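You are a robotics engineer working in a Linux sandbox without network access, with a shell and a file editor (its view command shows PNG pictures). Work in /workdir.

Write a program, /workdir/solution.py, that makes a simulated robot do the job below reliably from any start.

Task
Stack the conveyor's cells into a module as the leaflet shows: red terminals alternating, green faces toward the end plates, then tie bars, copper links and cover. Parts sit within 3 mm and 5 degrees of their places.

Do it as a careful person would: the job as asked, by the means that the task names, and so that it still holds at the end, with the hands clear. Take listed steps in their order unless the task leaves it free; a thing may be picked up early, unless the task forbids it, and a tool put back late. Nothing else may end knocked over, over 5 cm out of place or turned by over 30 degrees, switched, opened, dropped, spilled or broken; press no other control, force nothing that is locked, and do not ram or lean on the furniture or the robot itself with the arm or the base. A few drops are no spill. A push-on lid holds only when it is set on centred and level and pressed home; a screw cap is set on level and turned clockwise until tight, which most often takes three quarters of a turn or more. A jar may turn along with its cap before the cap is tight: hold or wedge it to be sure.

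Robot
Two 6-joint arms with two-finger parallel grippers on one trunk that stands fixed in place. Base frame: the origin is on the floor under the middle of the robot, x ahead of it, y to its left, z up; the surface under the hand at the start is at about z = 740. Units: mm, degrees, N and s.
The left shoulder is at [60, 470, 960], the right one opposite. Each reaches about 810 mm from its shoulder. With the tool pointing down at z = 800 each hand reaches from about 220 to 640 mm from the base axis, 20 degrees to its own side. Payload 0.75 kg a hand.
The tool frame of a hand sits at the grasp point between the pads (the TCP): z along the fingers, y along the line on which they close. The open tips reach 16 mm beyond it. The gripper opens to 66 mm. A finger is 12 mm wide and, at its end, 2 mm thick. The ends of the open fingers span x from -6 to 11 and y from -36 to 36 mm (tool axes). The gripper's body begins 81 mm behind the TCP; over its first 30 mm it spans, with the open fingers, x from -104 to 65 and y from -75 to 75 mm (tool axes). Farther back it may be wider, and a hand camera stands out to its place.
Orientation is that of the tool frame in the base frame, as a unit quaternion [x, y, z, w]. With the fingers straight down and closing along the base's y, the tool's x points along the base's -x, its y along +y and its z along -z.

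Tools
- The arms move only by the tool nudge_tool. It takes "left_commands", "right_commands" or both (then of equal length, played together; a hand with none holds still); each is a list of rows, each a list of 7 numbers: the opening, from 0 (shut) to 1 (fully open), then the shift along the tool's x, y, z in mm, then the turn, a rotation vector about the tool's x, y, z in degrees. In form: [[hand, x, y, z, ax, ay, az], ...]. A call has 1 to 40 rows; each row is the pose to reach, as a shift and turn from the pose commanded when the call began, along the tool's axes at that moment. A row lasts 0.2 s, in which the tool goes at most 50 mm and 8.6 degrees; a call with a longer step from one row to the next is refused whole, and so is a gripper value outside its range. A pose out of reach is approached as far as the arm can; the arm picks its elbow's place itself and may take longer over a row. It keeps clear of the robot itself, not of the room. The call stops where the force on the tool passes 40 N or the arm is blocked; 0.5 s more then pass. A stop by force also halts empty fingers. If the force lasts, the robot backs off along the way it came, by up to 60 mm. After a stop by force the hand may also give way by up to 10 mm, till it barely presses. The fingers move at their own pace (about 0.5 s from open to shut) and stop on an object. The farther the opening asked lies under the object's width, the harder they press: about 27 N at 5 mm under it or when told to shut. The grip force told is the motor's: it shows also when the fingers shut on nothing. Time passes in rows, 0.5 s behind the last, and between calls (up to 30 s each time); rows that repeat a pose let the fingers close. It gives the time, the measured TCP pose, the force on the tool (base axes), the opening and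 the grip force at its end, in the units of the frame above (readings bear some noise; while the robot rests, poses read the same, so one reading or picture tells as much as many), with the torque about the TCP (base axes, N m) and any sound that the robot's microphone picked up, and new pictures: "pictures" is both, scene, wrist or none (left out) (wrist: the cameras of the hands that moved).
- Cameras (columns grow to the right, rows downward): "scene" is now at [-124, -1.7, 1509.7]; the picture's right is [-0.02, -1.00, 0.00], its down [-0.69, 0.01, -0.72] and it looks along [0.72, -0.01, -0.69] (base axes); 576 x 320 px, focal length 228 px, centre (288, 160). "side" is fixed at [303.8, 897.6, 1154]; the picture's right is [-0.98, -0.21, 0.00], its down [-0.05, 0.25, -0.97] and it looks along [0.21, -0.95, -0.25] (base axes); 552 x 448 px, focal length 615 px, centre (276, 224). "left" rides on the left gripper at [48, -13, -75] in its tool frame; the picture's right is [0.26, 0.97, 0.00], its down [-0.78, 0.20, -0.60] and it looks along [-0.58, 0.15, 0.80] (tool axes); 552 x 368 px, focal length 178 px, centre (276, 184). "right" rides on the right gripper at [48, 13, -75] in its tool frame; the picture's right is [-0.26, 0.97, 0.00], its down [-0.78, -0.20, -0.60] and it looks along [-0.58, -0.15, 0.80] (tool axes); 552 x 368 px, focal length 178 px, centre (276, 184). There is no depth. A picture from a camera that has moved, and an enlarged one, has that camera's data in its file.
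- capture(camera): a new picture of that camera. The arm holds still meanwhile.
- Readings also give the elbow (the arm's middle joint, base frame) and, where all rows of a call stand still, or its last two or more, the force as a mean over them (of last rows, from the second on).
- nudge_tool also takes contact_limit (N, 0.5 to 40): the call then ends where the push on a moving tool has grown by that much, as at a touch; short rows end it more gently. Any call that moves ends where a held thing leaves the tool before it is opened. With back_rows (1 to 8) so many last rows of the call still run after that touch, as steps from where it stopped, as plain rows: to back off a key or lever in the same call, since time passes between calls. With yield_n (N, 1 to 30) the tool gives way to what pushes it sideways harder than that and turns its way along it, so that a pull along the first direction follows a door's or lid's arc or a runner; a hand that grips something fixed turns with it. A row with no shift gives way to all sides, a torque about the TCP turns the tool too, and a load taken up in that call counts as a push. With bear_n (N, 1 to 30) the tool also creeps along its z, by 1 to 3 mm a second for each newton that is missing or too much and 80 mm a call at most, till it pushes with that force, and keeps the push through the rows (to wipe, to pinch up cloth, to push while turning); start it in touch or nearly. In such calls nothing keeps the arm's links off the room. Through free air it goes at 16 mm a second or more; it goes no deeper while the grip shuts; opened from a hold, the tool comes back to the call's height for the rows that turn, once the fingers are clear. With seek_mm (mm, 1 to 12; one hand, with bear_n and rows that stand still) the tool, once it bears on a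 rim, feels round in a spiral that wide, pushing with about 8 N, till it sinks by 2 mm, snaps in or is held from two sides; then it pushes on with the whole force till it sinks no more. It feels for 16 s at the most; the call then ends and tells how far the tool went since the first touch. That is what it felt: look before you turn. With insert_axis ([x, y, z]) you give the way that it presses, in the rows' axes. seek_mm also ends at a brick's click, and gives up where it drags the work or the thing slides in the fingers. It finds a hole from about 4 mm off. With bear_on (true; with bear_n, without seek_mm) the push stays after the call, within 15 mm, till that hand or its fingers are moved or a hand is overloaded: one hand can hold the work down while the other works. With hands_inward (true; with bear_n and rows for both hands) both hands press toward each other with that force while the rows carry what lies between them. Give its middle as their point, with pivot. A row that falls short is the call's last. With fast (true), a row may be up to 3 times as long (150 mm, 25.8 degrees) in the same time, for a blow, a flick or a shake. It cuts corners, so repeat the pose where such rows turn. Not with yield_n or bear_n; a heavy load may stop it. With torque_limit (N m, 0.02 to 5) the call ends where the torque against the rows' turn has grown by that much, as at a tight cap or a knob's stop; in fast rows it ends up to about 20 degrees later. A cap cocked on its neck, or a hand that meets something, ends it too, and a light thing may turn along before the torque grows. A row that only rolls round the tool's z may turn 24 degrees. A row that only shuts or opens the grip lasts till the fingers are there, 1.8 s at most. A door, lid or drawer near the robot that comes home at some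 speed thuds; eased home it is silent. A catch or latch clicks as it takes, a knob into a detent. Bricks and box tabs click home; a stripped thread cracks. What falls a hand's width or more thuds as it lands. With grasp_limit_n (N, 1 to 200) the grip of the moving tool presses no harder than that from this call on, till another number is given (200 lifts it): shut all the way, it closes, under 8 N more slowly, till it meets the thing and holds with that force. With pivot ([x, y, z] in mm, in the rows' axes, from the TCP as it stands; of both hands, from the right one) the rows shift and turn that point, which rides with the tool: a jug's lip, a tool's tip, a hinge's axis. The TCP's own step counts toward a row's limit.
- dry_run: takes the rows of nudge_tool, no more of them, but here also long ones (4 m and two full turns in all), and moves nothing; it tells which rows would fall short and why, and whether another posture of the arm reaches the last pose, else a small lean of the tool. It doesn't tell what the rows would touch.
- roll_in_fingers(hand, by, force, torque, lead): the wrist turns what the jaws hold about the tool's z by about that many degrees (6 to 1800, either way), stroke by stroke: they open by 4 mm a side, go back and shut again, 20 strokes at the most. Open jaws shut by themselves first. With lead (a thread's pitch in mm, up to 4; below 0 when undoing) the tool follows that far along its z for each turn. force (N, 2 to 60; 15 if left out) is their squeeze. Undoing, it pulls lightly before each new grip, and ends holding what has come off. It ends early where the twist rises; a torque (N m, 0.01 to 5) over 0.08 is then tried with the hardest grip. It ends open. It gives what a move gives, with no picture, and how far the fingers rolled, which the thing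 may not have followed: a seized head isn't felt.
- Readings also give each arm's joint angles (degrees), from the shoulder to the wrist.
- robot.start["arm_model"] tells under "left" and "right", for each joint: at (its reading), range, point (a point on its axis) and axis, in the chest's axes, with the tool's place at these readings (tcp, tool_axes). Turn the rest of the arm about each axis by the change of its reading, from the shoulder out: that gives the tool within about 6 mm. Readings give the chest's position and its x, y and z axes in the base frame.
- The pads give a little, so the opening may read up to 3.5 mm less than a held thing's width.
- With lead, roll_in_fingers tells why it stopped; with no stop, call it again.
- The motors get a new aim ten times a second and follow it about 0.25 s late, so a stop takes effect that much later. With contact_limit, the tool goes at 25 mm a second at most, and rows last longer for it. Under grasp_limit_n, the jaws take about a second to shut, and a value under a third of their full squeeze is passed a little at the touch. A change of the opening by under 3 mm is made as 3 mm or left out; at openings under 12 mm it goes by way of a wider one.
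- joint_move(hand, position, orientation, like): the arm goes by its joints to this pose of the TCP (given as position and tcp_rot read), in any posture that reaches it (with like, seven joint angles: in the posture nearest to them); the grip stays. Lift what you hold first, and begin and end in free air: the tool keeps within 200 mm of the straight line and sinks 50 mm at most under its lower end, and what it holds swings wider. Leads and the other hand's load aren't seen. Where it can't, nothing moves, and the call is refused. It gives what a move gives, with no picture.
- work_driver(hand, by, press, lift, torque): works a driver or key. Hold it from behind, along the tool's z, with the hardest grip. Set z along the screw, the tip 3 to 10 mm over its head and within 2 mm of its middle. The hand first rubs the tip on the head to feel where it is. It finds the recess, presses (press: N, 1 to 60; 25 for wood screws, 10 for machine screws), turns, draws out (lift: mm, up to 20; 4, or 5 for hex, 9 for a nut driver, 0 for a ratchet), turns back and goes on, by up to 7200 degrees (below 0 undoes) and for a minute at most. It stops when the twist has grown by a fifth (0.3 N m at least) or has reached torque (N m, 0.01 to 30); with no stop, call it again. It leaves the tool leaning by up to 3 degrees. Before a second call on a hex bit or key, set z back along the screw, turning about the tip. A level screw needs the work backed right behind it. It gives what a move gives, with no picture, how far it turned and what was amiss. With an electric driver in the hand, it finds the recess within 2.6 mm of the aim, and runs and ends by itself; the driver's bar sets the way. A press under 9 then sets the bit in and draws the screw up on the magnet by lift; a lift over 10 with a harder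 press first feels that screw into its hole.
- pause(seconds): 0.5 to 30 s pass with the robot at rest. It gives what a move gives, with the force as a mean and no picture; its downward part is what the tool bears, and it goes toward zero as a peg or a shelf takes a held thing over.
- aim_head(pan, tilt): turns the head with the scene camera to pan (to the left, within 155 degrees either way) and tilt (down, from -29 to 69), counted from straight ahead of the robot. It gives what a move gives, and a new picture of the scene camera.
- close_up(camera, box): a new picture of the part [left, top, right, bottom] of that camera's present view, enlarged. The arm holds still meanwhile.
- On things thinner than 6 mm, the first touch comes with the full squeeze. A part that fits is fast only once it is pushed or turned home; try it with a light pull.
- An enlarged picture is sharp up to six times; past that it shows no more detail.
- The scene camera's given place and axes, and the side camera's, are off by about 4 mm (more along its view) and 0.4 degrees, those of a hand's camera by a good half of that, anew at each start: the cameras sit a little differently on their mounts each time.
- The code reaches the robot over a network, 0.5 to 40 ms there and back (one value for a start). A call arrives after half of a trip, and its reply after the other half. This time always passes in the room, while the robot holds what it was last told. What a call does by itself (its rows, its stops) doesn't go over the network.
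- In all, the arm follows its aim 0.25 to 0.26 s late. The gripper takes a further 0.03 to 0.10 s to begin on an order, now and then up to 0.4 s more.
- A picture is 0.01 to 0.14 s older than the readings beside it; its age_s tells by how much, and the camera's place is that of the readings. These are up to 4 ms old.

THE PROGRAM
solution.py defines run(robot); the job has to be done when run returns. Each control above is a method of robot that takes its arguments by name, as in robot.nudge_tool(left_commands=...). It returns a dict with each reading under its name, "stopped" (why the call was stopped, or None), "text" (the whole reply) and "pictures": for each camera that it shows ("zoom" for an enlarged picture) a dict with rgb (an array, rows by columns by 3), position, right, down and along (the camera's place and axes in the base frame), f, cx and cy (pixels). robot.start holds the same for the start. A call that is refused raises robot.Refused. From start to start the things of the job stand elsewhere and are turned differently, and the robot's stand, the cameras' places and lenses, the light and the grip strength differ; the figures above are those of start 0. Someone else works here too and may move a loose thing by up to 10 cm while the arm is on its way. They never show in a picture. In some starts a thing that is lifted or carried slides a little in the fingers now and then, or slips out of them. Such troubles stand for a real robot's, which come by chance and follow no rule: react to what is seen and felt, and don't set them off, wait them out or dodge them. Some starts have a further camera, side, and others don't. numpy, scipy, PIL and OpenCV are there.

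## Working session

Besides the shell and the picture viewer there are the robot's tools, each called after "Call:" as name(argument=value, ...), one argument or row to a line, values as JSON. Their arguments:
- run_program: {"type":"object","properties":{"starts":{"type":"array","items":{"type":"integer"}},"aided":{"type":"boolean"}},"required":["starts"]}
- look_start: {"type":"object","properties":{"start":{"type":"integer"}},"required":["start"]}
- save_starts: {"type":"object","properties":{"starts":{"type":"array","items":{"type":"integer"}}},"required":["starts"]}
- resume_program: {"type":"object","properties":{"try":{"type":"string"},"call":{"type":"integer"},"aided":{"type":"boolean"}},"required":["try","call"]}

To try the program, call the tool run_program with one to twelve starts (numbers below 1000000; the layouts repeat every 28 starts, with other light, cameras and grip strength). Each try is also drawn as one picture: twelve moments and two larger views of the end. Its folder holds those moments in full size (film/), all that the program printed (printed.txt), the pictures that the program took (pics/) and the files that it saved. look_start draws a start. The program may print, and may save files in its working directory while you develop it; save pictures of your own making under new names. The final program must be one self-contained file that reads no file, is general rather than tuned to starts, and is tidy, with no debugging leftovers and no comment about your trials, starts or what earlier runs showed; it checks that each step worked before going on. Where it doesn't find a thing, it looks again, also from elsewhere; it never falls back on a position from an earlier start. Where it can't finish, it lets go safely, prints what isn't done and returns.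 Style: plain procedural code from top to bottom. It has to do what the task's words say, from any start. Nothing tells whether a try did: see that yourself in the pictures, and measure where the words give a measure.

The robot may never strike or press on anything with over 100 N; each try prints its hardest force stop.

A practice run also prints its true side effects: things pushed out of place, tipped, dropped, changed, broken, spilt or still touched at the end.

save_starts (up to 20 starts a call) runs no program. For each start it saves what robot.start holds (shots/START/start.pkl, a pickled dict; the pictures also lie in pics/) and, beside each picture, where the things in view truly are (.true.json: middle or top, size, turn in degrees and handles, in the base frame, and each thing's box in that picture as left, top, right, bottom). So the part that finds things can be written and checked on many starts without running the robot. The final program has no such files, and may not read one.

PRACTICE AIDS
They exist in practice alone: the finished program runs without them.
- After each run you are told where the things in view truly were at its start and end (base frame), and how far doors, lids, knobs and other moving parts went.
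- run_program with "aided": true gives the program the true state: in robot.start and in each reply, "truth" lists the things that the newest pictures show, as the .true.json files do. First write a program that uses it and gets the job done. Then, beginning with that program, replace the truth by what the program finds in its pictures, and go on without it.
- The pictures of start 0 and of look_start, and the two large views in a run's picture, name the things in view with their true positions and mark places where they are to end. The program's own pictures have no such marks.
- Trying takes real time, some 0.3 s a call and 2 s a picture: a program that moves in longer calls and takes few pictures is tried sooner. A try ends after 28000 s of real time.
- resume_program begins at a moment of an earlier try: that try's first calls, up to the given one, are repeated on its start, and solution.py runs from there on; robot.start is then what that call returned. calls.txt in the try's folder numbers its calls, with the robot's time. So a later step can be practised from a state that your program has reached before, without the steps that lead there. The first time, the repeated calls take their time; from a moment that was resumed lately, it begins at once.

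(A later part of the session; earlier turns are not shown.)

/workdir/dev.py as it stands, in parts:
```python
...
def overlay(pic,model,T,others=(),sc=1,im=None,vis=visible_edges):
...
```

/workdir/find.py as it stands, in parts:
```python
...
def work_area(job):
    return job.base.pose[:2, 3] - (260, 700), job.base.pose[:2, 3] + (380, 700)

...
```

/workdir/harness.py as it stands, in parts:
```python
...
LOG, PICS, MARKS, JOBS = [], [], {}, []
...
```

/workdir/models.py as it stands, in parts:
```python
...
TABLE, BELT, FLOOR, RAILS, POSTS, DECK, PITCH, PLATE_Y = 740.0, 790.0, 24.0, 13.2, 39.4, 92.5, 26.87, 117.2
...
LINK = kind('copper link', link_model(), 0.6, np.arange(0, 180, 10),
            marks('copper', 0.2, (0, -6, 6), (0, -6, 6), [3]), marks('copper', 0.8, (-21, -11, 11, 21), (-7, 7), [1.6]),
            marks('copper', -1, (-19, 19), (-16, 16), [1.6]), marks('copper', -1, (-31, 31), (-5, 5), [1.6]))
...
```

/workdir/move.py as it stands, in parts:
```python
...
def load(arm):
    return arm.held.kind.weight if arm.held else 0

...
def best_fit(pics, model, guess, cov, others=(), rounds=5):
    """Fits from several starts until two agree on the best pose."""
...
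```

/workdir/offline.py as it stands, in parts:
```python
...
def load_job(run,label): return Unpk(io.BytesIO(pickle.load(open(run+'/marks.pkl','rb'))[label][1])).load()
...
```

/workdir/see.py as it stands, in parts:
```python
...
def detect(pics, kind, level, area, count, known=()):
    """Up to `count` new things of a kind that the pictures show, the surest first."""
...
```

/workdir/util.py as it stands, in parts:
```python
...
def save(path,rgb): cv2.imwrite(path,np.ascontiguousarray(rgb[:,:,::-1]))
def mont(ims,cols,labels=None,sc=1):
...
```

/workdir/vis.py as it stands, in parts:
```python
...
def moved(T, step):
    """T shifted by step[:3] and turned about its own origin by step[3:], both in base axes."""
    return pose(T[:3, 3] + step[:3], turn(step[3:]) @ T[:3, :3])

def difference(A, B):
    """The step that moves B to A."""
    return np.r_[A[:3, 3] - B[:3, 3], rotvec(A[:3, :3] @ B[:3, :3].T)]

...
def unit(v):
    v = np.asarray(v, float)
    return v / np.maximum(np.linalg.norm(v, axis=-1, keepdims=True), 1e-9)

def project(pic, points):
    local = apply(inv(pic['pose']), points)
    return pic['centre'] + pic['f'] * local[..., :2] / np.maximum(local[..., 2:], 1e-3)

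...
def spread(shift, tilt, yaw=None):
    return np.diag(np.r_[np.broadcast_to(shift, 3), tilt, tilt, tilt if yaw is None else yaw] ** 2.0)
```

```bash
cd /workdir && cat vis.py; cat harness.py; cat offline.py; cat sm.sh
```

```text
from functools import cache
from itertools import product
from types import SimpleNamespace

import cv2
import numpy as np
from scipy.optimize import least_squares
from scipy.spatial.transform import Rotation

X, Y, Z = np.eye(3)

def turn(vector):
    """Rotation matrix of a rotation vector in degrees."""
    return Rotation.from_rotvec(np.asarray(vector, float), degrees=True).as_matrix()

def rotvec(matrix):
    return Rotation.from_matrix(matrix).as_rotvec(degrees=True)

def pose(position=(0, 0, 0), rotation=np.eye(3)):
    T = np.zeros(np.broadcast_shapes(np.shape(position)[:-1], np.shape(rotation)[:-2]) + (4, 4))
    T[..., :3, :3], T[..., :3, 3], T[..., 3, 3] = rotation, position, 1
    return T

def lifted(T, rise):
    return pose(np.multiply.outer(rise, Z)) @ T

def inv(T):
    return pose(-T[:3, :3].T @ T[:3, 3], T[:3, :3].T)

def apply(T, points):
    return np.asarray(points, float) @ T[:3, :3].T + T[:3, 3]

def moved(T, step):
    """T shifted by step[:3] and turned about its own origin by step[3:], both in base axes."""
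    return pose(T[:3, 3] + step[:3], turn(step[3:]) @ T[:3, :3])

def difference(A, B):
    """The step that moves B to A."""
    return np.r_[A[:3, 3] - B[:3, 3], rotvec(A[:3, :3] @ B[:3, :3].T)]

def lever(arm):
    """Maps a step about one point to the same step about the point that lies `arm` from it."""
    A = np.eye(6)
    A[:3, 3:] = np.cross(np.eye(3), arm).T * np.pi / 180
    return A

def unit(v):
    v = np.asarray(v, float)
    return v / np.maximum(np.linalg.norm(v, axis=-1, keepdims=True), 1e-9)

def project(pic, points):
    local = apply(inv(pic['pose']), points)
    return pic['centre'] + pic['f'] * local[..., :2] / np.maximum(local[..., 2:], 1e-3)

def rays(pic, pixels):
    flat = (np.asarray(pixels, float) - pic['centre']) / pic['f']
    return np.concatenate([flat, np.ones(flat.shape[:-1] + (1,))], -1) @ pic['pose'][:3, :3].T

def on_level(pic, pixels, z):
    d, eye = rays(pic, pixels), pic['pose'][:3, 3]
    return eye + d * ((z - eye[2]) / d[..., 2:])

def as_picture(p):
    axes = np.stack([p['right'], p['down'], p['along']], 1)
    u, _, v = np.linalg.svd(axes)
    return {'rgb': p['rgb'], 'f': p['f'], 'centre': np.array([p['cx'], p['cy']]) - 0.5, 'pose': pose(p['position'], u @ v),
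            'smooth': cv2.GaussianBlur(p['rgb'].astype(np.float32), (0, 0), 0.8)}

# Edge samples are rows of: point, tangent, outward direction, the normals of the two faces, colour step, weight.
ANY = (0, 0, 0)

def line(a, b, out, normal1, normal2, colour, spacing, weight=1.0, margin=1.0):
    a, b = np.array(a, float), np.array(b, float)
    length = np.linalg.norm(b - a)
    count = max(int(round((length - 2 * margin) / spacing)), 1)
    at = margin + (np.arange(count) + 0.5) / count * (length - 2 * margin)
    rest = np.r_[unit(b - a), unit(out), normal1, normal2, unit(colour), weight]
    return np.c_[a + at[:, None] * unit(b - a), np.tile(rest, (count, 1))]

def box(lo, hi, colour, spacing, bevel=0.0, weight=1.0, foot=False):
    """The edges of a box; those round its foot only if asked for."""
    ends, rows = np.array([lo, hi], float), []
    for k in range(3):
        i, j = (k + 1) % 3, (k + 2) % 3
        for si in (0, 1):
            for sj in (0, 1):
                n1, n2 = np.eye(3)[i] * (2 * si - 1), np.eye(3)[j] * (2 * sj - 1)
                if foot or min(n1[2], n2[2]) >= 0:
                    a = np.zeros(3)
                    a[i], a[j], a[k] = ends[si, i], ends[sj, j], ends[0, k]
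                    a -= 0.3 * bevel * (n1 + n2)
                    rows.append(line(a, a + np.eye(3)[k] * (ends[1, k] - ends[0, k]), n1 + n2, n1, n2, colour, spacing, weight, 1 + bevel))
    return np.vstack(rows)

def patch(corners, normal, colour, spacing, weight=1.0):
    """The outline of a flat convex patch of colour."""
    corners, rows = np.array(corners, float), []
    for a, b in zip(corners, np.roll(corners, -1, 0)):
        out = np.cross(b - a, normal)
        rows.append(line(a, b, out * np.sign(out @ (a - corners.mean(0))), normal, normal, colour, spacing, weight))
    return np.vstack(rows)

def rectangle(x0, x1, y0, y1, z, colour, spacing, weight=1.0):
    return patch([(x0, y0, z), (x1, y0, z), (x1, y1, z), (x0, y1, z)], Z, colour, spacing, weight)

def ring(centre, radius, colour, count=16, weight=1.0, normal=Z, across=X):
    a = np.arange(count)[:, None] * 2 * np.pi / count
    out = np.cos(a) * across + np.sin(a) * np.cross(normal, across)
    return np.c_[centre + radius * out, np.cross(normal, out), out, np.tile(np.r_[normal, normal, unit(colour), weight], (count, 1))]

def hole(centre, radius, depth, colour, count=16, weight=1.0):
    """The outline of what is seen through an upright hole: parts of its upper and lower rims."""
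    rows = []
    for z, up in ((0, Z), (-depth, -Z)):
        rim = ring(np.array(centre, float) + z * Z, radius, colour, count, weight)
        rim[:, 6:9] *= -1
        rim[:, 9:12], rim[:, 12:15] = up, rim[:, 6:9]
        rows.append(rim)
    return np.vstack(rows)

def rod(base, radius, height, colour, spacing, axis=Z, across=X, weight=1.0, sides=12):
    """The flanks of a round rod."""
    rows, step = [], 2 * np.pi / sides
    radial = lambda a: np.cos(a) * across + np.sin(a) * np.cross(axis, across)
    for a in np.arange(sides) * step:
        start = np.array(base, float) + radius * radial(a)
        rows.append(line(start, start + height * axis, radial(a), radial(a - step / 2), radial(a + step / 2), colour, spacing, weight))
    return np.vstack(rows)

def placed(edges, T):
    out = edges.copy()
    out[:, :15] = (edges[:, :15].reshape(-1, 3) @ T[:3, :3].T).reshape(-1, 15)
    out[:, :3] += T[:3, 3]
    return out

def hidden(eye, points, solids):
    """Which points lie behind one of the solids, each a pose with an array of boxes."""
    blocked = np.zeros(len(points), bool)
    for T, boxes in solids:
        start = apply(inv(T), eye)
        way = apply(inv(T), points) - start
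        way[np.abs(way) < 1e-9] = 1e-9
        t = (np.asarray(boxes, float)[None] - start) / way[:, None, None]
        enter, leave = t.min(2).max(2), t.max(2).min(2)
        blocked |= ((enter < leave) & (enter < 1) & (leave > 0)).any(1)
    return blocked

def visible_edges(pic, edges, T, solids):
    """Picks the edge samples in view; gives their rows, pixels, outward normals and sensitivity to a step of T."""
    e, eye = placed(edges, T), pic['pose'][:3, 3]
    view = unit(eye - e[:, :3])
    face1, face2 = (view * e[:, 9:12]).sum(1), (view * e[:, 12:15]).sum(1)
    flat = (e[:, 9:12] * e[:, 12:15]).sum(1) > 0.999
    keep = np.where(flat, face1 > 0.2, (face1 * face2 < 0) & (np.maximum(face1, face2) > 0.08)) & (np.abs((view * e[:, 3:6]).sum(1)) < 0.96)
    uv, size = project(pic, e[:, :3]), np.array(pic['rgb'].shape[1::-1])
    keep &= (uv > 3).all(1) & (uv < size - 4).all(1) & (-view @ pic['pose'][:3, 2] > 0.1)
    index = np.flatnonzero(keep)
    if 'mask' in pic:
        index = index[~pic['mask'][uv[index, 1].astype(int), uv[index, 0].astype(int)]]
    index = index[~hidden(eye, e[index, :3] + 0.9 * e[index, 6:9] + 0.6 * view[index], solids)]
    e, uv = e[index], uv[index]
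    along = unit(project(pic, e[:, :3] + 0.1 * e[:, 3:6]) - uv)
    normal = along[:, ::-1] * [1, -1]
    normal *= np.sign((normal * (project(pic, e[:, :3] + 0.1 * e[:, 6:9]) - uv)).sum(1))[:, None]
    local = apply(inv(pic['pose']), e[:, :3])
    slope = np.c_[normal, -(normal * local[:, :2]).sum(1) / local[:, 2]] * (pic['f'] / local[:, 2:]) @ pic['pose'][:3, :3].T
    return index, uv, normal, np.c_[slope, np.cross(e[:, :3] - T[:3, 3], slope) * np.pi / 180]

def edge_strength(pic, uv, normal, colour, reach):
    """How well the colour step of each sample shows at each pixel of its normal, from 0 to 1."""
    offsets = np.arange(-reach - 1, reach + 2)[None, :, None]
    def profile(side):
        at = (uv[:, None] + offsets * normal[:, None] + side * (normal[:, ::-1] * [1, -1])[:, None]).astype(np.float32)
        return cv2.remap(pic['smooth'], at[..., 0], at[..., 1], cv2.INTER_LINEAR, borderMode=cv2.BORDER_REPLICATE)
    left, right = profile(-1), profile(1)
    both = left + right
    step, cross = (both[:, :-2] - both[:, 2:]) / 4, (left - right)[:, 1:-1] / 2
    signed = colour.any(1)[:, None]
    value = np.where(signed, np.einsum('nsc,nc->ns', step, colour), np.linalg.norm(step, axis=2))
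    value = np.maximum(value - 0.4 * np.where(signed, np.abs(np.einsum('nsc,nc->ns', cross, colour)), np.linalg.norm(cross, axis=2)), 0)
    return value / (value + 6)

def find_edges(pics, edges, T, solids, reach):
    found = []
    for pic in pics:
        index, uv, normal, J = visible_edges(pic, edges, T, solids)
        if len(index):
            found.append((J, edges[index, 18], edge_strength(pic, uv, normal, edges[index, 15:18], reach)))
    return [np.concatenate(column) for column in zip(*found)] if found else None

def peaks(strength):
    """Strength at the local maxima, 0 elsewhere, and their places to a fraction of a pixel."""
    a, b, c = strength[:, :-2], strength[:, 1:-1], strength[:, 2:]
    top = (b > a) & (b >= c) & (b > 0.2)
    place = np.arange(b.shape[1]) - b.shape[1] // 2 + np.where(top, 0.5 * (a - c) / np.minimum(a - 2 * b + c, -1e-6), 0)
    return np.where(top, b, 0), place

def settle(J, weight, height, place, step, pull, precision, widths):
    """Robust least squares of a step against the nearest strong edges. Gives step, score and information."""
    rows = np.arange(len(J))
    for width in widths:
        miss = place - (J @ step)[:, None]
        merit = height ** 2 * np.exp(-0.5 * (miss / width) ** 2)
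        best = merit.argmax(1)
        w = weight * merit[rows, best] / max(width, 1.0) ** 2
        information = (J.T * w) @ J
        step = np.linalg.solve(information + precision, (J.T * w) @ place[rows, best] + precision @ pull)
    near = np.exp(-0.5 * (miss[rows, best] / 1.5) ** 2)
    return step, (weight * height[rows, best] * near).sum(), information, (weight * near * (height[rows, best] > 0)).sum() / (weight.sum() + 5)

def fit(pics, model, guess, spread, others=()):
    """Fits a model's pose to the edges in the pictures, near a guess with the covariance `spread`.
    Gives the pose, the share of its edges that were found (less where few are in view), and the information that the pictures held."""
    edges, boxes = model.edges, model.boxes
    precision, T = np.linalg.inv(spread), guess
    root = np.linalg.cholesky(spread)
    draws = np.random.default_rng(0).normal(size=(1500, 6)) @ root.T
    for scale in (1.0, 0.3, 0, 0):
        solids = [(T, boxes), *others]
        found = find_edges(pics, edges, T, solids, 6)
        if found is None:
            return guess, 0.0, np.zeros((6, 6))
        J, weight, strength = found
        pull, starts, blur = difference(guess, T), [np.zeros(6)], 1.5
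        sway = scale * np.median(np.linalg.norm(J @ root, axis=1))
        if sway > 1.2:
            reach = int(min(3.5 * sway + 6, 120))
            J, weight, strength = find_edges(pics, edges, T, solids, reach)
            blur = max(1.5, sway / 4)
            some = np.arange(0, len(J), len(J) // 400 + 1)
            wide = cv2.dilate(strength[some], np.ones((1, 2 * int(blur / 2) + 1)))
            wide = cv2.GaussianBlur(wide, (0, 1), blur)
            at = np.clip(np.rint(J[some] @ (scale * draws.T)).astype(int) + reach, 0, 2 * reach)
            score = weight[some] @ np.take_along_axis(wide, at, 1)
            starts += list(scale * draws[np.argsort(-score)[:6]])
        height, place = peaks(strength)
        widths = np.r_[np.geomspace(1.5 * blur, 1.2, 6), 1.0, 1.0]
        results = [settle(J, weight, height, place, s, pull, precision, widths) for s in starts]
        step, _, information, share = max(results, key=lambda r: r[1] - 0.5 * (r[0] - pull) @ precision @ (r[0] - pull))
        T = moved(T, step)
    return T, share, information

def spread(shift, tilt, yaw=None):
    return np.diag(np.r_[np.broadcast_to(shift, 3), tilt, tilt, tilt if yaw is None else yaw] ** 2.0)
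import sys, pickle, traceback, base64, zlib, io, time
np.set_printoptions(suppress=True, linewidth=200, precision=2)
KINDS = {k.name: k for k in (BASE, CELL, PLATE, BAR, LINK, COVER)}
LOG, PICS, MARKS, JOBS = [], [], {}, []
class Counted:
    def __init__(s, robot, calls): s.r, s.calls, s.Refused, s.start, s.time, s.wall, s.t0 = robot, calls, robot.Refused, robot.start, 0, {}, time.time()
    def __getattr__(s, name):
        def call(**kw):
            s.calls += 1
            t0 = time.time()
            reply = getattr(s.r, name)(**kw)
            s.wall[name] = s.wall.get(name, 0) + time.time() - t0
            s.time = reply.get('time_s', s.time)
            extra = [l for l in reply.get('text', '').splitlines() if not l.startswith(('time_s', 'left_', 'right_', 'chest', 'head pan', 'left joints', 'right joints', 'stops so'))]
            if extra and 'time_s' in reply: print('   >>', s.calls, name, ' | '.join(extra)[:400])
            return reply
        return call
class Pk(pickle.Pickler):
    def persistent_id(s, o):
        if isinstance(o, Counted): return 'robot'
        if isinstance(o, SimpleNamespace) and KINDS.get(getattr(o, 'name', None)) is o: return o.name
        if isinstance(o, np.ndarray) and o.ndim == 3 and o.size > 50000: return 'none'
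class Unpk(pickle.Unpickler):
    def persistent_load(s, i): return ROBOT if i == 'robot' else KINDS.get(i)
def mark(job, label):
    b = io.BytesIO(); Pk(b).dump(job)
    while label in MARKS: label += "'"
    MARKS[label] = (ROBOT.calls, b.getvalue()); JOBS[:] = [job]
    print('== %s call %d t %.0f wall %.0f cpu %.0f' % (label, ROBOT.calls, ROBOT.time, time.time() - ROBOT.t0, time.process_time()), {k: round(v) for k, v in ROBOT.wall.items()})
def keep(tag, pic, **more):
    PICS.append(dict(tag=tag, call=ROBOT.calls, **{k: v for k, v in pic.items() if k not in ('smooth', 'maps', 'rgb', 'mask')}, **more,
                     png=cv2.imencode('.jpg', pic['rgb'], [1, 95])[1], maskpng=cv2.imencode('.png', pic['mask'].astype(np.uint8))[1] if 'mask' in pic else None))
real_run = run
def one_thread():
    import ctypes, os
    print('env', {k: v for k, v in os.environ.items() if 'THREAD' in k}, cv2.getNumThreads(), os.cpu_count())
        lib = ctypes.CDLL(path)
        for name in ('scipy_openblas_set_num_threads64_', 'scipy_openblas_set_num_threads'):
            if hasattr(lib, name): print(name, getattr(lib, name.replace('set', 'get'))()); getattr(lib, name)(1)
    cv2.setNumThreads(1)
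def run(robot):
    global ROBOT
    ROBOT = Counted(robot, RESUME[0] if RESUME else 0)
    out, sys.stdout = sys.stdout, open('out.txt', 'w', buffering=1)
    try:
        try: one_thread()
        except Exception as e: print(e)
        if RESUME: go_on(Unpk(io.BytesIO(zlib.decompress(base64.b64decode(RESUME[1])))).load())
        else: real_run(ROBOT)
    except Exception:
        traceback.print_exc(file=sys.stdout); out.write('EXC ' + traceback.format_exc().splitlines()[-1][:150] + '\n')
    finally:
        if JOBS: mark(JOBS[0], 'end')
        sys.stdout.close(); sys.stdout = out
        pickle.dump(MARKS, open('marks.pkl', 'wb')); pickle.dump((LOG, PICS), open('log.pkl', 'wb'))
"""offline helpers: job from a run's mark"""
import builtins, pickle, io, time
builtins.LOG=[]; builtins.keep=lambda *a,**k:None; builtins.mark=lambda *a:None
from job import *
from dev import load_run, overlay, save, mont
np.set_printoptions(suppress=True,linewidth=200,precision=2)
KINDS={k.name:k for k in (BASE,CELL,PLATE,BAR,LINK,COVER)}
class Unpk(pickle.Unpickler):
    def persistent_load(s,i): return KINDS.get(i)
def load_job(run,label): return Unpk(io.BytesIO(pickle.load(open(run+'/marks.pkl','rb'))[label][1])).load()
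def show(run,calls,cols=3,sc=0.75,over=True,kinds=None):
    LOG,P=load_run(run); ims=[]
    for p in P:
        if p['call'] in calls:
            im=p['rgb'].copy(); th=[(KINDS[n],T) for n,T in p['things']]
            if over:
                for k,T in th:
                    if kinds is None or k.name in kinds: im=overlay(p,k,T,[(U,j.boxes) for j,U in th if U is not T],im=im)
            ims.append((im,'%s %d'%(p['tag'],p['call'])))
    save('tmp/m.png',mont([i[0] for i in ims],cols,[i[1] for i in ims],sc))
def calls(run): return [(p['tag'][0],p['call']) for p in pickle.load(open(run+'/log.pkl','rb'))[1]]
#!/bin/sh
# sm.sh run start : condensed log
grep -E '^==|PLAN|RESULT|STOP|>>|LOST|FOUND|FAILED|not seen|Error|Not done|carry:|TUCK|NO PLAN|^[a-z_]+: ' runs/$1_start$2/out.txt | sed -E 's/ \{.*//; s/ wall.*//; s/  +/ /g; s/travel (left|right).*TUCK/TUCK/' | cut -c1-110 | awk '/^==/{printf "\n%s %s:", $2, $4; next} /^PLAN/{sub(/PLAN/,""); sub(/ (cell|end plate|tie bar|copper link|cover) \[.*/,""); printf "%s;", $0; next} /RESULT/{sub(/.*RESULT [a-z ]*/,""); printf " R %s;", $0; next} />>/{n++; if(n<4||!/out of reach/) printf "\n   %s\n", $0; next} {printf " {%s}", $0}' | cut -c1-${3:-700}
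echo
```

```bash
cd /workdir && cat a23.py a24.py a19.py a18.py; cat dev.py | head -60; nproc; free -g
```

```text
from offline import *
import models as MD, copy
RUNS=('029_start5','030_start32','030_start7','030_start6','031_start20','031_start22','031_start12','031_start2')
data=[]
for run in RUNS:
    LOG,P=load_run('runs/'+run)
    for p in P:
        if p['tag']=='scene': continue
        th=[part(KINDS[n],T) for n,T in p['things']]
        base=th[0]; stack=[t for t in th if np.abs(apply(inv(base.pose),t.pose[:3,3])[:2]).max()<125 and abs(apply(inv(base.pose),t.pose[:3,3])[0])<70]
        links=[t for t in stack if t.kind is LINK and abs(t.pose[2,3]-859.3)<1]
        if p['held'] or not links or p['tool'][2,3]>990 or np.linalg.norm(p['tool'][:2,3]-base.pose[:2,3])>200: continue
        fixed=[t for t in stack if t.kind is not LINK and t.kind is not COVER]
        if any(t.kind is COVER for t in stack): continue
        T,share,_=best_fit([p],group(fixed,base.pose),base.pose,doubt(p,base.pose),solids(links))
        p['pose']=base.pose@inv(T)@p['pose']
        link=min(links,key=lambda t:np.linalg.norm(t.pose[:2,3]-apply(p['tool'],(0,0,60))[:2]))
        data.append((run,{k:v for k,v in p.items() if k not in('smooth','png','maskpng')},link.pose,solids(apart_from(th,link))))
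pickle.dump(data,open('tmp/links.pkl','wb')); print(len(data))
from offline import *
data=pickle.load(open('tmp/links.pkl','rb'))
for _,p,_,_ in data: p['smooth']=cv2.GaussianBlur(p['rgb'].astype(np.float32),(0,0),0.8)
for col in ((1,0,-1),(0.5,0.5,-1),(0.25,0.75,-1),(0,1,-1),(0.3,1,-1)):
    m=SimpleNamespace(edges=LINK.edges.copy(),boxes=LINK.boxes); m.edges[:,15:18]=unit(col); out=[]
    for run,p,T0,others in data:
        T,share,_=best_fit([p],m,T0,spread((1.5,1.5,0.1),0.05,1),others); out.append(np.r_[share,difference(T,T0)[[0,1,5]]])
    out=np.array(out); print(col,'share min/10%/med',np.percentile(out[:,0],[0,10,50]),'mean',out[:,1:].mean(0),'max',np.abs(out[:,1:]).max(0),'n>2.6',(np.hypot(out[:,1],out[:,2])>2.6).sum())
"""replays the part detection of the survey"""
from offline import *
import glob,sys
for run in sorted(glob.glob('runs/027_start*')+glob.glob('runs/025_start*'))[int(sys.argv[1])::2]:
    job=load_job(run,'seen'); LOG,P=pickle.load(open(run+'/log.pkl','rb')); P=[p for p in P if p['tag']=='scene'][:4]
    for p in P: p['rgb']=cv2.imdecode(p['png'],1); p['smooth']=cv2.GaussianBlur(p['rgb'].astype(np.float32),(0,0),0.8)
    old=job.things; job.things=[job.base]; out=[]
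    for kind,count in PARTS:
        found=detect(P[1:4],kind,BELT if kind is CELL else TABLE,work_area(job),count+1,job.things); job.things+=found[:count]
        out.append('%s %d/%d %.2f%s'%(kind.name[-5:],len(found[:count]),sum(t.kind is kind for t in old),min([t.merit for t in found[:count]]+[9]),' +%.2f'%found[-1].merit if len(found)>count else ''))
    print(run[5:],' | '.join(out),flush=True)
"""replays sight_held for x grasps of plates"""
from offline import *
import glob,re
for run in sorted(glob.glob('runs/027_start*')+glob.glob('runs/026_start*')):
    LOG,P=load_run(run); last=None
    for p in P:
        h=p.get('held')
        if not(h and h[0]=='end plate' and p['gap']>18): last=None; continue
        if last is None:
            thing=part(PLATE,p['tool']@h[1]); arm=new_arm(p['tag'],p); arm.held=thing; arm.grip=arm.gripped=h[1]; arm.grasp=SimpleNamespace(yaw=10*(p['gap']>22.2)); print(run[5:],end=' ')
        arm.q,arm.error,arm.gap=p['q'],p['error'],p['gap']; thing.pose=tool(arm)@arm.grip; last=1
        job=SimpleNamespace(things=[thing]); T0=thing.pose
        sight_held(job,arm,p); print('      tilt %.1f'%np.degrees(np.arccos(thing.pose[2,2])),'shift',difference(thing.pose,T0)[:3])
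from vis import *
from util import load, save, mont
import pickle, glob
from scipy.optimize import least_squares
np.set_printoptions(suppress=True,linewidth=200,precision=2)
def overlay(pic,model,T,others=(),sc=1,im=None,vis=visible_edges):
    idx,uv,n,J=vis(pic,model.edges,T,[(T,model.boxes),*others])
    if im is None: im=cv2.resize(pic['rgb'],None,fx=sc,fy=sc,interpolation=cv2.INTER_CUBIC)
    if len(idx)==0: return im
    h,pl=peaks(edge_strength(pic,uv,n,model.edges[idx,15:18],5))
    ok=((h>0)&(abs(pl)<1.2)).any(1)
    for p,o in zip(uv,ok):
        cv2.circle(im,tuple(((p+0.5)*sc*16-8).astype(int)),18,(255,255,0) if o else (255,0,255),-1,cv2.LINE_AA,4)
    return im
def refine(build,par,views,fixed=(),iters=4,psig=3.0,widths=(3,2,1.3,1.0)):
    """views: list of [pics,T,guess,cov]; refines the model dimensions and the poses together"""
    par=dict(par); free=[k for k in par if k not in fixed]; p0=dict(par)
    for it in range(iters):
        width=widths[min(it,len(widths)-1)]
        e,b=build(**par); D=[]
        for k in free:
            q=dict(par); q[k]+=1e-3; e2=build(**q)[0]
            if e2.shape!=e.shape: q[k]-=2e-3; D.append((e[:,:3]-build(**q)[0][:,:3])/1e-3)
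            else: D.append((e2[:,:3]-e[:,:3])/1e-3)
        D=np.array(D); n=len(free); N=n+6*len(views); H=np.zeros((N,N)); g=np.zeros(N); rs=[]
        H[:n,:n]+=np.eye(n)/psig**2; g[:n]+=np.array([p0[k]-par[k] for k in free])/psig**2
        for i,v in enumerate(views):
            pics,T,guess,cov=v; sl=slice(n+6*i,n+6*i+6); pr=np.linalg.inv(cov); H[sl,sl]+=pr; g[sl]+=pr@difference(guess,T)
            for pic in pics:
                idx,uv,nr,J=visible_edges(pic,e,T,[(T,b)])
                if not len(idx): continue
                h,pl=peaks(edge_strength(pic,uv,nr,e[idx,15:18],12)); m=h**2*np.exp(-.5*(pl/width)**2); j=m.argmax(1); r=np.arange(len(j))
                w=m[r,j]*e[idx,18]*2; A=np.zeros((len(j),N)); A[:,sl]=J; A[:,:n]=np.einsum('nc,knc->nk',J[:,:3]@T[:3,:3],D[:,idx])
                H+=(A.T*w)@A; g+=(A.T*w)@pl[r,j]; rs.append(pl[r,j][w>0.1])
        x=np.linalg.solve(H,g)
        for k,d in zip(free,x): par[k]+=d
        for i,v in enumerate(views): v[1]=moved(v[1],x[n+6*i:][:6])
    sd=np.sqrt(np.diag(np.linalg.inv(H)))[:n]
    print(' '.join('%s=%.2f(%.2f)'%(k,par[k],s) for k,s in zip(free,sd)),'rms %.2f'%np.sqrt(np.mean(np.concatenate(rs)**2)))
    return par
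def camcov(pic,T,s=5,a=2.5):
    A=lever(T[:3,3]-pic['pose'][:3,3]); return A@spread(s,a)@A.T
def darkmask(pic):
    g=pic['smooth'].max(2)<62
    g=cv2.morphologyEx(g.astype(np.uint8),cv2.MORPH_OPEN,np.ones((9,9)))
    n,l=cv2.connectedComponents(g); keep=set(l[-1])-{0}
    return cv2.dilate(np.isin(l,list(keep)).astype(np.uint8),np.ones((7,7)))>0
def groups(L,tag):
    G=[]
    for l in L:
        if l[0]!=tag: continue
        p=as_picture(l[3])
        if p['f']<179: G.append([p])
        else: G[-1].append(p)
    return G
def load_run(run):
    LOG,PICS=pickle.load(open(run+'/log.pkl','rb'))
    for p in PICS:
        p['rgb']=cv2.imdecode(p['png'],1); p['smooth']=cv2.GaussianBlur(p['rgb'].astype(np.float32),(0,0),0.8)
        if p['maskpng'] is not None: p['mask']=cv2.imdecode(p['maskpng'],0)>0
2
               total        used        free      shared  buff/cache   available
Mem:               3           0           3           0           0           3
Swap:              0           0           0
```

```bash
cd /workdir && cat > a25.py <<'E'
from offline import *
data=pickle.load(open('tmp/links.pkl','rb'))
for _,p,_,_ in data: p['smooth']=cv2.GaussianBlur(p['rgb'].astype(np.float32),(0,0),0.8)
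m=SimpleNamespace(edges=LINK.edges.copy(),boxes=LINK.boxes); m.edges[:,15:18]=unit((0.3,1,-1)); ims=[]
for run,p,T0,others in data:
    T,share,_=best_fit([p],m,T0,spread((1.5,1.5,0.1),0.05,1),others); d=difference(T,T0)[[0,1,5]]
    print(run,p['call'],round(share,2),d)
    if np.hypot(*d[:2])>2.6 or share<0.5:
        im=overlay(p,m,T,others,sc=3); uv=project(p,T0[:3,3])*3; x,y=np.clip(uv.astype(int),150,np.array(im.shape[1::-1])-150)
        ims.append((im[y-150:y+150,x-150:x+150],'%s %d'%(run[4:],p['call'])))
save('tmp/m.png',mont([i[0] for i in ims],4,[i[1] for i in ims],1))
E
python3 a25.py
```

```text
029_start5 614 0.88 [-0.74 -1.5  -1.68]
029_start5 643 0.87 [-0.29 -2.14 -0.56]
029_start5 663 0.88 [ 0.06 -1.16  2.14]
029_start5 690 0.89 [0.47 0.72 0.07]
029_start5 717 0.92 [-0.7  -1.3   0.58]
029_start5 741 0.82 [-0.11 -1.52  3.1 ]
029_start5 774 0.91 [ 1.12 -0.36  0.46]
030_start32 572 0.87 [ 0.34 -0.48 -2.3 ]
030_start7 648 0.82 [ 0.45 -0.55  1.23]
030_start6 795 0.9 [ 0.06 -1.6  -0.71]
030_start6 820 0.9 [ 1.16 -0.33  0.06]
030_start6 848 0.86 [-0.48 -0.17  0.36]
030_start6 878 0.86 [ 0.34 -0.66 -1.41]
030_start6 902 0.87 [ 0.63 -1.04  0.13]
030_start6 931 0.89 [ 0.83 -0.3  -2.13]
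030_start6 954 0.93 [ 0.35 -0.56  0.89]
031_start20 803 0.92 [-1.81 -1.03 -1.46]
031_start20 839 0.87 [ 0.69 -3.07 -1.63]
031_start20 841 0.84 [ 0.28 -0.37 -0.98]
031_start20 878 0.86 [-0.37 -3.29  0.97]
031_start20 900 0.89 [ 0.45 -0.81 -0.61]
031_start20 926 0.88 [-0.14 -0.13 -1.45]
031_start20 951 0.86 [-0.5  -0.51 -0.05]
031_start20 979 0.88 [ 0.62 -0.91  2.15]
031_start20 998 0.88 [-0.21 -0.75  1.33]
031_start22 680 0.92 [ 0.24 -0.75 -0.26]
031_start22 742 0.91 [ 0.31 -0.34  0.82]
031_start22 761 0.93 [-0.48 -0.28 -0.06]
031_start22 793 0.88 [-0.01 -3.18 -1.23]
031_start22 795 0.87 [-0.12 -0.3   0.02]
031_start22 843 0.92 [-0.27 -1.51  1.17]
031_start22 874 0.93 [-0.48 -0.39  1.07]
031_start12 723 0.89 [ 0.74 -1.52 -1.12]
031_start12 755 0.93 [ 0.5  -0.82  0.6 ]
031_start12 782 0.86 [ 0.56 -2.65 -1.11]
031_start12 784 0.85 [-0.01 -0.1  -0.19]
031_start12 819 0.92 [ 0.2  -1.15 -0.1 ]
031_start12 842 0.92 [ 0.05 -0.97  1.43]
031_start12 865 0.91 [-0.31 -1.97  1.06]
031_start12 892 0.83 [ 0.41 -1.5  -1.17]
031_start12 894 0.0 [0. 0. 0.]
031_start12 926 0.9 [-0.45 -1.16 -0.37]
031_start2 628 0.84 [-0.25 -0.78 -0.67]
031_start2 630 0.88 [-5.15 -0.86 -0.28]
031_start2 638 0.84 [ 0.29  0.08 -1.93]
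031_start2 665 0.85 [ 0.59 -1.11 -1.51]
031_start2 704 0.83 [ 1.06 -0.89 -0.19]
031_start2 730 0.91 [ 0.26 -0.31  0.73]
031_start2 749 0.81 [ 0.07 -0.38 -0.06]
031_start2 777 0.91 [ 0.15 -1.04  0.86]
031_start2 797 0.91 [ 1.23 -0.59 -0.02]
```

View /workdir/tmp/m.png

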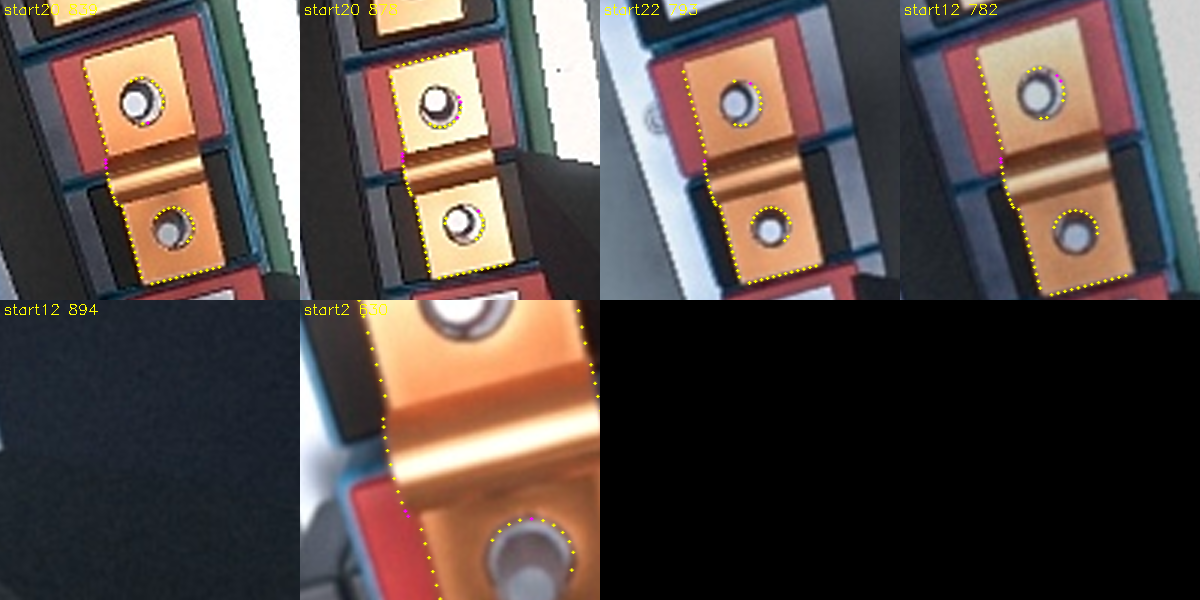

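```bash
cd /workdir && cat > a26.py <<'E'
"""link detection with colours"""
from offline import *
import glob,sys
for run in sorted(glob.glob('runs/027_start*')+glob.glob('runs/029_start*')+glob.glob('runs/03[01]_start*'))[int(sys.argv[1])::2]:
    job=load_job(run,'seen'); LOG,P=pickle.load(open(run+'/log.pkl','rb')); P=[p for p in P if p['tag']=='scene'][:4]
    for p in P: p['rgb']=cv2.imdecode(p['png'],1); p['smooth']=cv2.GaussianBlur(p['rgb'].astype(np.float32),(0,0),0.8)
    known=[t for t in job.things if t.kind is not LINK]; out=[]
    for col in ((1,0,-1),(0.5,0.8,-1),(0.3,1,-1)):
        LINK.edges[:,15:18]=unit(col)
        found=detect(P[1:4],LINK,TABLE,work_area(job),8,known)
        out.append('%d %.2f%s'%(len(found[:7]),min([t.merit for t in found[:7]]+[9]),' +%.2f'%found[-1].merit if len(found)>7 else ''))
    print(run[5:],' | '.join(out),flush=True)
E
(python3 a26.py 0 > tmp/o0.txt & python3 a26.py 1 > tmp/o1.txt; wait); cat tmp/o0.txt tmp/o1.txt
```

```text
027_start11 7 0.92 | 7 0.83 | 7 0.77
027_start4 7 0.92 | 7 0.84 | 7 0.78
029_start11 7 0.92 | 7 0.84 | 7 0.77
029_start4 7 0.92 | 7 0.82 | 7 0.74
030_start32 7 0.89 | 7 0.78 | 7 0.70
030_start6 7 0.92 | 7 0.67 | 7 0.62
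031_start12 7 0.91 | 7 0.74 | 7 0.66
031_start20 6 0.92 | 6 0.79 | 6 0.70
027_start12 7 0.91 | 7 0.75 | 7 0.65
027_start5 7 0.76 | 6 0.82 | 6 0.78
029_start13 7 0.92 | 7 0.84 | 7 0.79
029_start5 7 0.75 | 6 0.79 | 6 0.74
030_start39 7 0.92 | 7 0.85 | 7 0.83
030_start7 7 0.93 | 7 0.71 | 7 0.65
031_start2 6 0.92 | 6 0.71 | 6 0.62
031_start22 7 0.88 | 7 0.75 | 7 0.66
```

```bash
cd /workdir && cat > a24.py <<'E'
from offline import *
data=pickle.load(open('tmp/links.pkl','rb'))
for _,p,_,_ in data: p['smooth']=cv2.GaussianBlur(p['rgb'].astype(np.float32),(0,0),0.8)
ref=None
for cols in (((0.3,1,-1),)*2,((1,0,-1),(0.3,1,-1)),((1,0,-1),(0,1,-1)),((0.7,0.5,-1),(0.3,1,-1)),((0.5,0.7,-1),)*2,((0.6,0.5,-1),)*2,((1,0,-1),)*2):
    m=SimpleNamespace(edges=LINK.edges.copy(),boxes=LINK.boxes); m.edges[::2,15:18]=unit(cols[0]);m.edges[1::2,15:18]=unit(cols[1]); out=[]
    for k,(run,p,T0,others) in enumerate(data):
        if p['call'] in (894,630): continue
        for s in range(3):
            G=moved(T0,np.r_[np.random.default_rng(k*3+s).normal(size=2)*1.0*(s>0),0,0,0,0])
            T,share,_=best_fit([p],m,G,spread((1.5,1.5,0.1),0.05,1),others); out.append(np.r_[share,difference(T,T0)[[0,1,5]]])
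    out=np.array(out)
    if ref is None: ref=np.repeat(out[::3],3,0)
    d=out-ref
    print(cols,'share min/10%/med',np.percentile(out[:,0],[0,10,50]),'mean',out[:,1:].mean(0),'n>1.5',(np.hypot(d[:,1],d[:,2])>1.5).sum(),'sd',d[:,1:].std(0))
E
python3 a24.py; sed -i 's/for col in ((1,0,-1),(0.5,0.8,-1),(0.3,1,-1)):/for col in ((0,1,-1),(0.3,1,-1)):/; s/LINK.edges\[:,15:18\]=unit(col)/LINK.edges[::2,15:18]=unit(col)/' a26.py; (python3 a26.py 0 > tmp/o0.txt & python3 a26.py 1 > tmp/o1.txt; wait); cat tmp/o0.txt tmp/o1.txt
```

```text
((0.3, 1, -1), (0.3, 1, -1)) share min/10%/med [0.81 0.84 0.88] mean [ 0.14 -0.97 -0.08] n>1.5 0 sd [0.01 0.02 0.06]
((1, 0, -1), (0.3, 1, -1)) share min/10%/med [0.5  0.68 0.79] mean [ 0.1  -0.96 -0.05] n>1.5 1 sd [0.07 0.17 0.26]
((1, 0, -1), (0, 1, -1)) share min/10%/med [0.42 0.63 0.81] mean [ 0.04 -0.93  0.04] n>1.5 4 sd [0.56 0.35 0.47]
((0.7, 0.5, -1), (0.3, 1, -1)) share min/10%/med [0.71 0.82 0.87] mean [ 0.13 -0.96 -0.07] n>1.5 0 sd [0.03 0.05 0.12]
((0.5, 0.7, -1), (0.5, 0.7, -1)) share min/10%/med [0.61 0.82 0.88] mean [ 0.13 -0.96 -0.06] n>1.5 0 sd [0.04 0.07 0.15]
((0.6, 0.5, -1), (0.6, 0.5, -1)) share min/10%/med [0.49 0.73 0.85] mean [ 0.07 -0.94 -0.03] n>1.5 1 sd [0.58 0.2  0.39]
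((1, 0, -1), (1, 0, -1)) share min/10%/med [0.41 0.52 0.7 ] mean [-0.28 -0.88  0.07] n>1.5 18 sd [1.74 0.41 0.8 ]
027_start11 7 0.89 | 7 0.84
027_start4 7 0.92 | 7 0.84
029_start11 7 0.88 | 7 0.86
029_start4 7 0.90 | 7 0.82
030_start32 7 0.87 | 7 0.76
030_start6 7 0.87 | 7 0.73
031_start12 7 0.90 | 7 0.77
031_start20 6 0.88 | 6 0.80
027_start12 7 0.90 | 7 0.77
027_start5 7 0.76 | 7 0.59
029_start13 7 0.91 | 7 0.85
029_start5 7 0.74 | 7 0.55
030_start39 7 0.91 | 7 0.85
030_start7 7 0.92 | 7 0.76
031_start2 6 0.91 | 6 0.75
031_start22 7 0.81 | 7 0.73
```

```bash
cd /workdir && grep -c slipped runs/02[4-9]_start*/out.txt runs/03*_start*/out.txt | tr '\n' ' '; echo; ./sm.sh 030 39 900; ./sm.sh 029 13 600
```

```text
runs/024_start0/out.txt:0 runs/024_start3/out.txt:0 runs/024_start4/out.txt:0 runs/024_start5/out.txt:0 runs/025_start10/out.txt:0 runs/025_start11/out.txt:0 runs/025_start14/out.txt:0 runs/025_start16/out.txt:0 runs/025_start17/out.txt:0 runs/025_start18/out.txt:0 runs/025_start20/out.txt:0 runs/025_start22/out.txt:0 runs/025_start23/out.txt:0 runs/025_start25/out.txt:0 runs/025_start8/out.txt:0 runs/025_start9/out.txt:0 runs/026_start15/out.txt:1 runs/026_start6/out.txt:0 runs/026_start8/out.txt:1 runs/026_start9/out.txt:0 runs/027_start11/out.txt:0 runs/027_start12/out.txt:2 runs/027_start4/out.txt:0 runs/027_start5/out.txt:0 runs/029_start11/out.txt:0 runs/029_start13/out.txt:2 runs/029_start4/out.txt:0 runs/029_start5/out.txt:0 runs/030_start32/out.txt:0 runs/030_start39/out.txt:4 runs/030_start6/out.txt:0 runs/030_start7/out.txt:0 runs/031_start12/out.txt:1 runs/031_start2/out.txt:0 runs/031_start20/out.txt:0 runs/031_start22/out.txt:1 

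start 0:
seen 9: {view_from: the viewpoint is out of reach}
s0 40: r c9 L45 q44>8; R 0.93 [ 0.11 -0.05 0.06];
s1 66: r c30 L38x q50H>10(-92,-232,0);
    >> 75 nudge_tool stopped in row 7 (right hand): the held thing left the tool; the commanded pose is now the m
 {STOP [613.35 -78.1 893.99] [34.96 49.36 50.96 -4.87 45.56 10.31] 0.0} {carry: the part has slipped out of the fingers} {FAILED} {LOST end plate [619.5 -74.69 767.75]} {FOUND end plate [617.7 -76.62 740. ] 0.85 [ -1.8 -1.93 -27.75 0.39 -0.91 0.26]} r c30 L37xa10 q51H>-1(-92,-202,0); { TUCK} {carry: there is no free way for the hand} {FAILED} { TUCK} r c9 L8 q37>-0(-171,-473,0);
    >> 113 nudge_tool heard: thud | stopped in row 7 (right hand): the held thing left the tool; the commanded po
 {STOP [ 444.74 -160.25 1029. ] [ 39.13 33.12 47.27 -3.44 105.69 -52.27] 0.0} {carry: the part has slipped out of the fingers} {FAILED} {LOST end plate [ 445.53 -160.89 913.23]} {view_from: the viewpoint is out of reach} {view_from: the viewpoint is out of reach} {view_from: the viewpoint is out of reach} {view_from: the viewpoint is out of reach} {view_from: the viewpoint is out of reach} {view_from: the viewpoint is out of reach}
p 190: r c9 L8x q29>26(-170,-533,0); l c10 L15 q17>51H(-153,98,0); r c6 L8 q33>25t11/95; R 0.9 [-0.22 0.12 0.12];
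s2 244: l c9 L15 q26>51H(-153,98,0); r c4 L8 q33>36t11/76; R 0.86 [-0.21 -0.01 0.13];
s3 398: l c10 L15 q36H>51H(-153,98,0); r c4 L8 q33>31t11/86; {carry: as the cell lies in the fingers, its seat is out of reach} {FAILED} {set_down: there is no free way for the hand} {LOST cell [ 460.7 -220.03 785.52]} {view_from: the viewpoint is out of reach} {view_from: the viewpoint is out of reach} {view_from: the viewpoint is out of reach} {view_from: the viewpoint is out of reach} {view_from: the viewpoint is out of reach} {view_from: the viewpoint is out of reach} l c11 L15a5 q46H>51H(-153,98,0);
    >> 578 nudge_tool stopped in row 3 (left hand): the held thing left the tool; the commanded pose is now the m
 {STOP [538.37 115.47 938.22] [ 35.26 46.09 42.75 6.04 78.12 123.79] 0.0} {carry: the part has slipped out of the fingers} {FAILED} {LOST cell [546.99 113.33 843.59]} {FOUND cell [544.48 125.36 790. ] 0.61 [ -2.51 12.03 -53.59 -0.53 5.02 0.79]} {view_from: the viewpoint is out of reach} {view_from: the viewpoint is out of reach} {view_from: the viewpoint is out of reach} {view_from: the viewpoint is out of reach} {view_from: the viewpoint is out of reach} {view_from: the viewpoint is out of reach} l c11 L23a5 q43H>46H(-153,98,0); r c4 L8 q33>31t11/86;
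    >> 679 nudge_tool stopped in row 6 (right hand): the held thing left the tool; the commanded pose is now the 
 {STOP [298.25 -82.55 861.32] [ 58.07 30.17 85.14 -1.72 72.27 -31.05] 0.0} {carry: the part has slipped out of the fingers} {FAILED} {LOST cell [299. -83.5 768.92]} {FOUND cell [297.43 -85.57 740. ] 0.84 [ -1.57 -2.08 -28.92 -0.38 0.46 0.15]} {view_from: the viewpoint is out of reach} {view_from: the viewpoint is out of reach} {view_from: the viewpoint is out of reach} {view_from: the viewpoint is out of reach} {view_from: the viewpoint is out of reach} {view_from: the viewpoint is out of reach} r c4 L8 q25>39Ht11/71; {carry: as the cell lies in the fingers, its seat is out of reach} {FAILED} {set_down: there is no free way for the hand} {LOST cell [ 449.14 -202.33 780.94]} {view_from: the viewpoint is out of reach} {view_from: the viewpoint is out of reach} {view_from: the viewpoint is out of reach} {FOUND cell [ 436.4 -213.99 764. ] 0.41 [-15.39 3.3 -17.16 -1.89 -2.51 6.91]} {view_from
end 910:


start 0:
seen 9:
s0 42: r c13 L45x q54H>58H(109,-194,0); r c5 L0 q46>34; R 0.89 [0.41 0.1 0.11];
s1 91:
p 91: l c10 L8 q5>48H(-153,43,0); r c7 L8 q39H>42Ht11/65; R 0.85 [-1.07 1.35 -0.02];
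s2 144: l c10 L8 q15>38H(-153,43,0); r c7 L8 q39H>45Ht8/60; R 0.81 [ 0.21 1.32 -0.67];
s3 222: l c8 L30 q24>57Ht11/42;
    >> 231 nudge_tool stopped in row 18 (left hand): the held thing left the tool; the commanded pose is now the 
 {STOP [ 385.7 249.25 1021.67] [ 27.73 24.78 66.64 12.94 114.18 29.77] 0.0} {carry: the part has slipped out of the fingers} {FAILED} {LOST cell [381.83 253.3 927.99]} {view_from: the viewpoint is out of reach} {view_from: the viewpoint is out of reach} {view_from: the viewpoint is out of reach} {view_from: the viewpoint is out of reach} {view_from: the viewpoint is out of reach} {view_from: the viewpoint is out of reach} l c10 L30 q36H>57Ht11/42; R 0.88 [ 0.33 -0.22 -0.32];
s4 342: l c5 L23 q2>52Ht11/49;
    >> 352 nudge_tool stopped in row 24 (left hand): the held thing left the tool; the commanded pose is now the 
 {STOP [449.46 -20.07 916.66] [ 55.07 46.21 48.76 -13.94 65.25 -125.27] 0.0} {carry: the part has slipped out of the fingers} {FAILED} {LOST cell [455.02 -38.1 824.93]} {view_from: the viewpoint is out of reach} {view_from: the viewpoint is out of reach} {view_from: the viewpoint is out of reach} {FOUND cell [458.27 -23.59 764. ] 0.51 [ 3.24 14.51 -60.93 11.31 -0.6 -11.17]} {view_from: the viewpoint is out of reach} {view_from: the viewpoint is out of reach} {view_from: the viewpoint is out of reach} r c8 L23a5 q45H>50Ht11/52; {carry: the cell stands otherwise than thought} {FAILED} l c20 L37a
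s5 449: l c5 L15 q9>50Ht11/52; R 0.88 [ 0.11 -1.39 -0.24];
s6 475: l c4 L8 q33>48Ht11/54; R 0.85 [ 0.35 -1.5 -0.52];
s7 501: {view_from: the viewpoint is out of reach} {view_from: the viewpoint is out of reach} {view_from: the viewpoint is out of reach} {view_from: the viewpoint is out of reach} {view_from: the viewpoint is out of reach} {view_from: the viewpoint is out of reach} {build: no cell could be put in its place} {Not done, as these parts are missing: cell, cell, end plate, tie bar, tie bar, copper link, copper link, coppe}
end 568:
```

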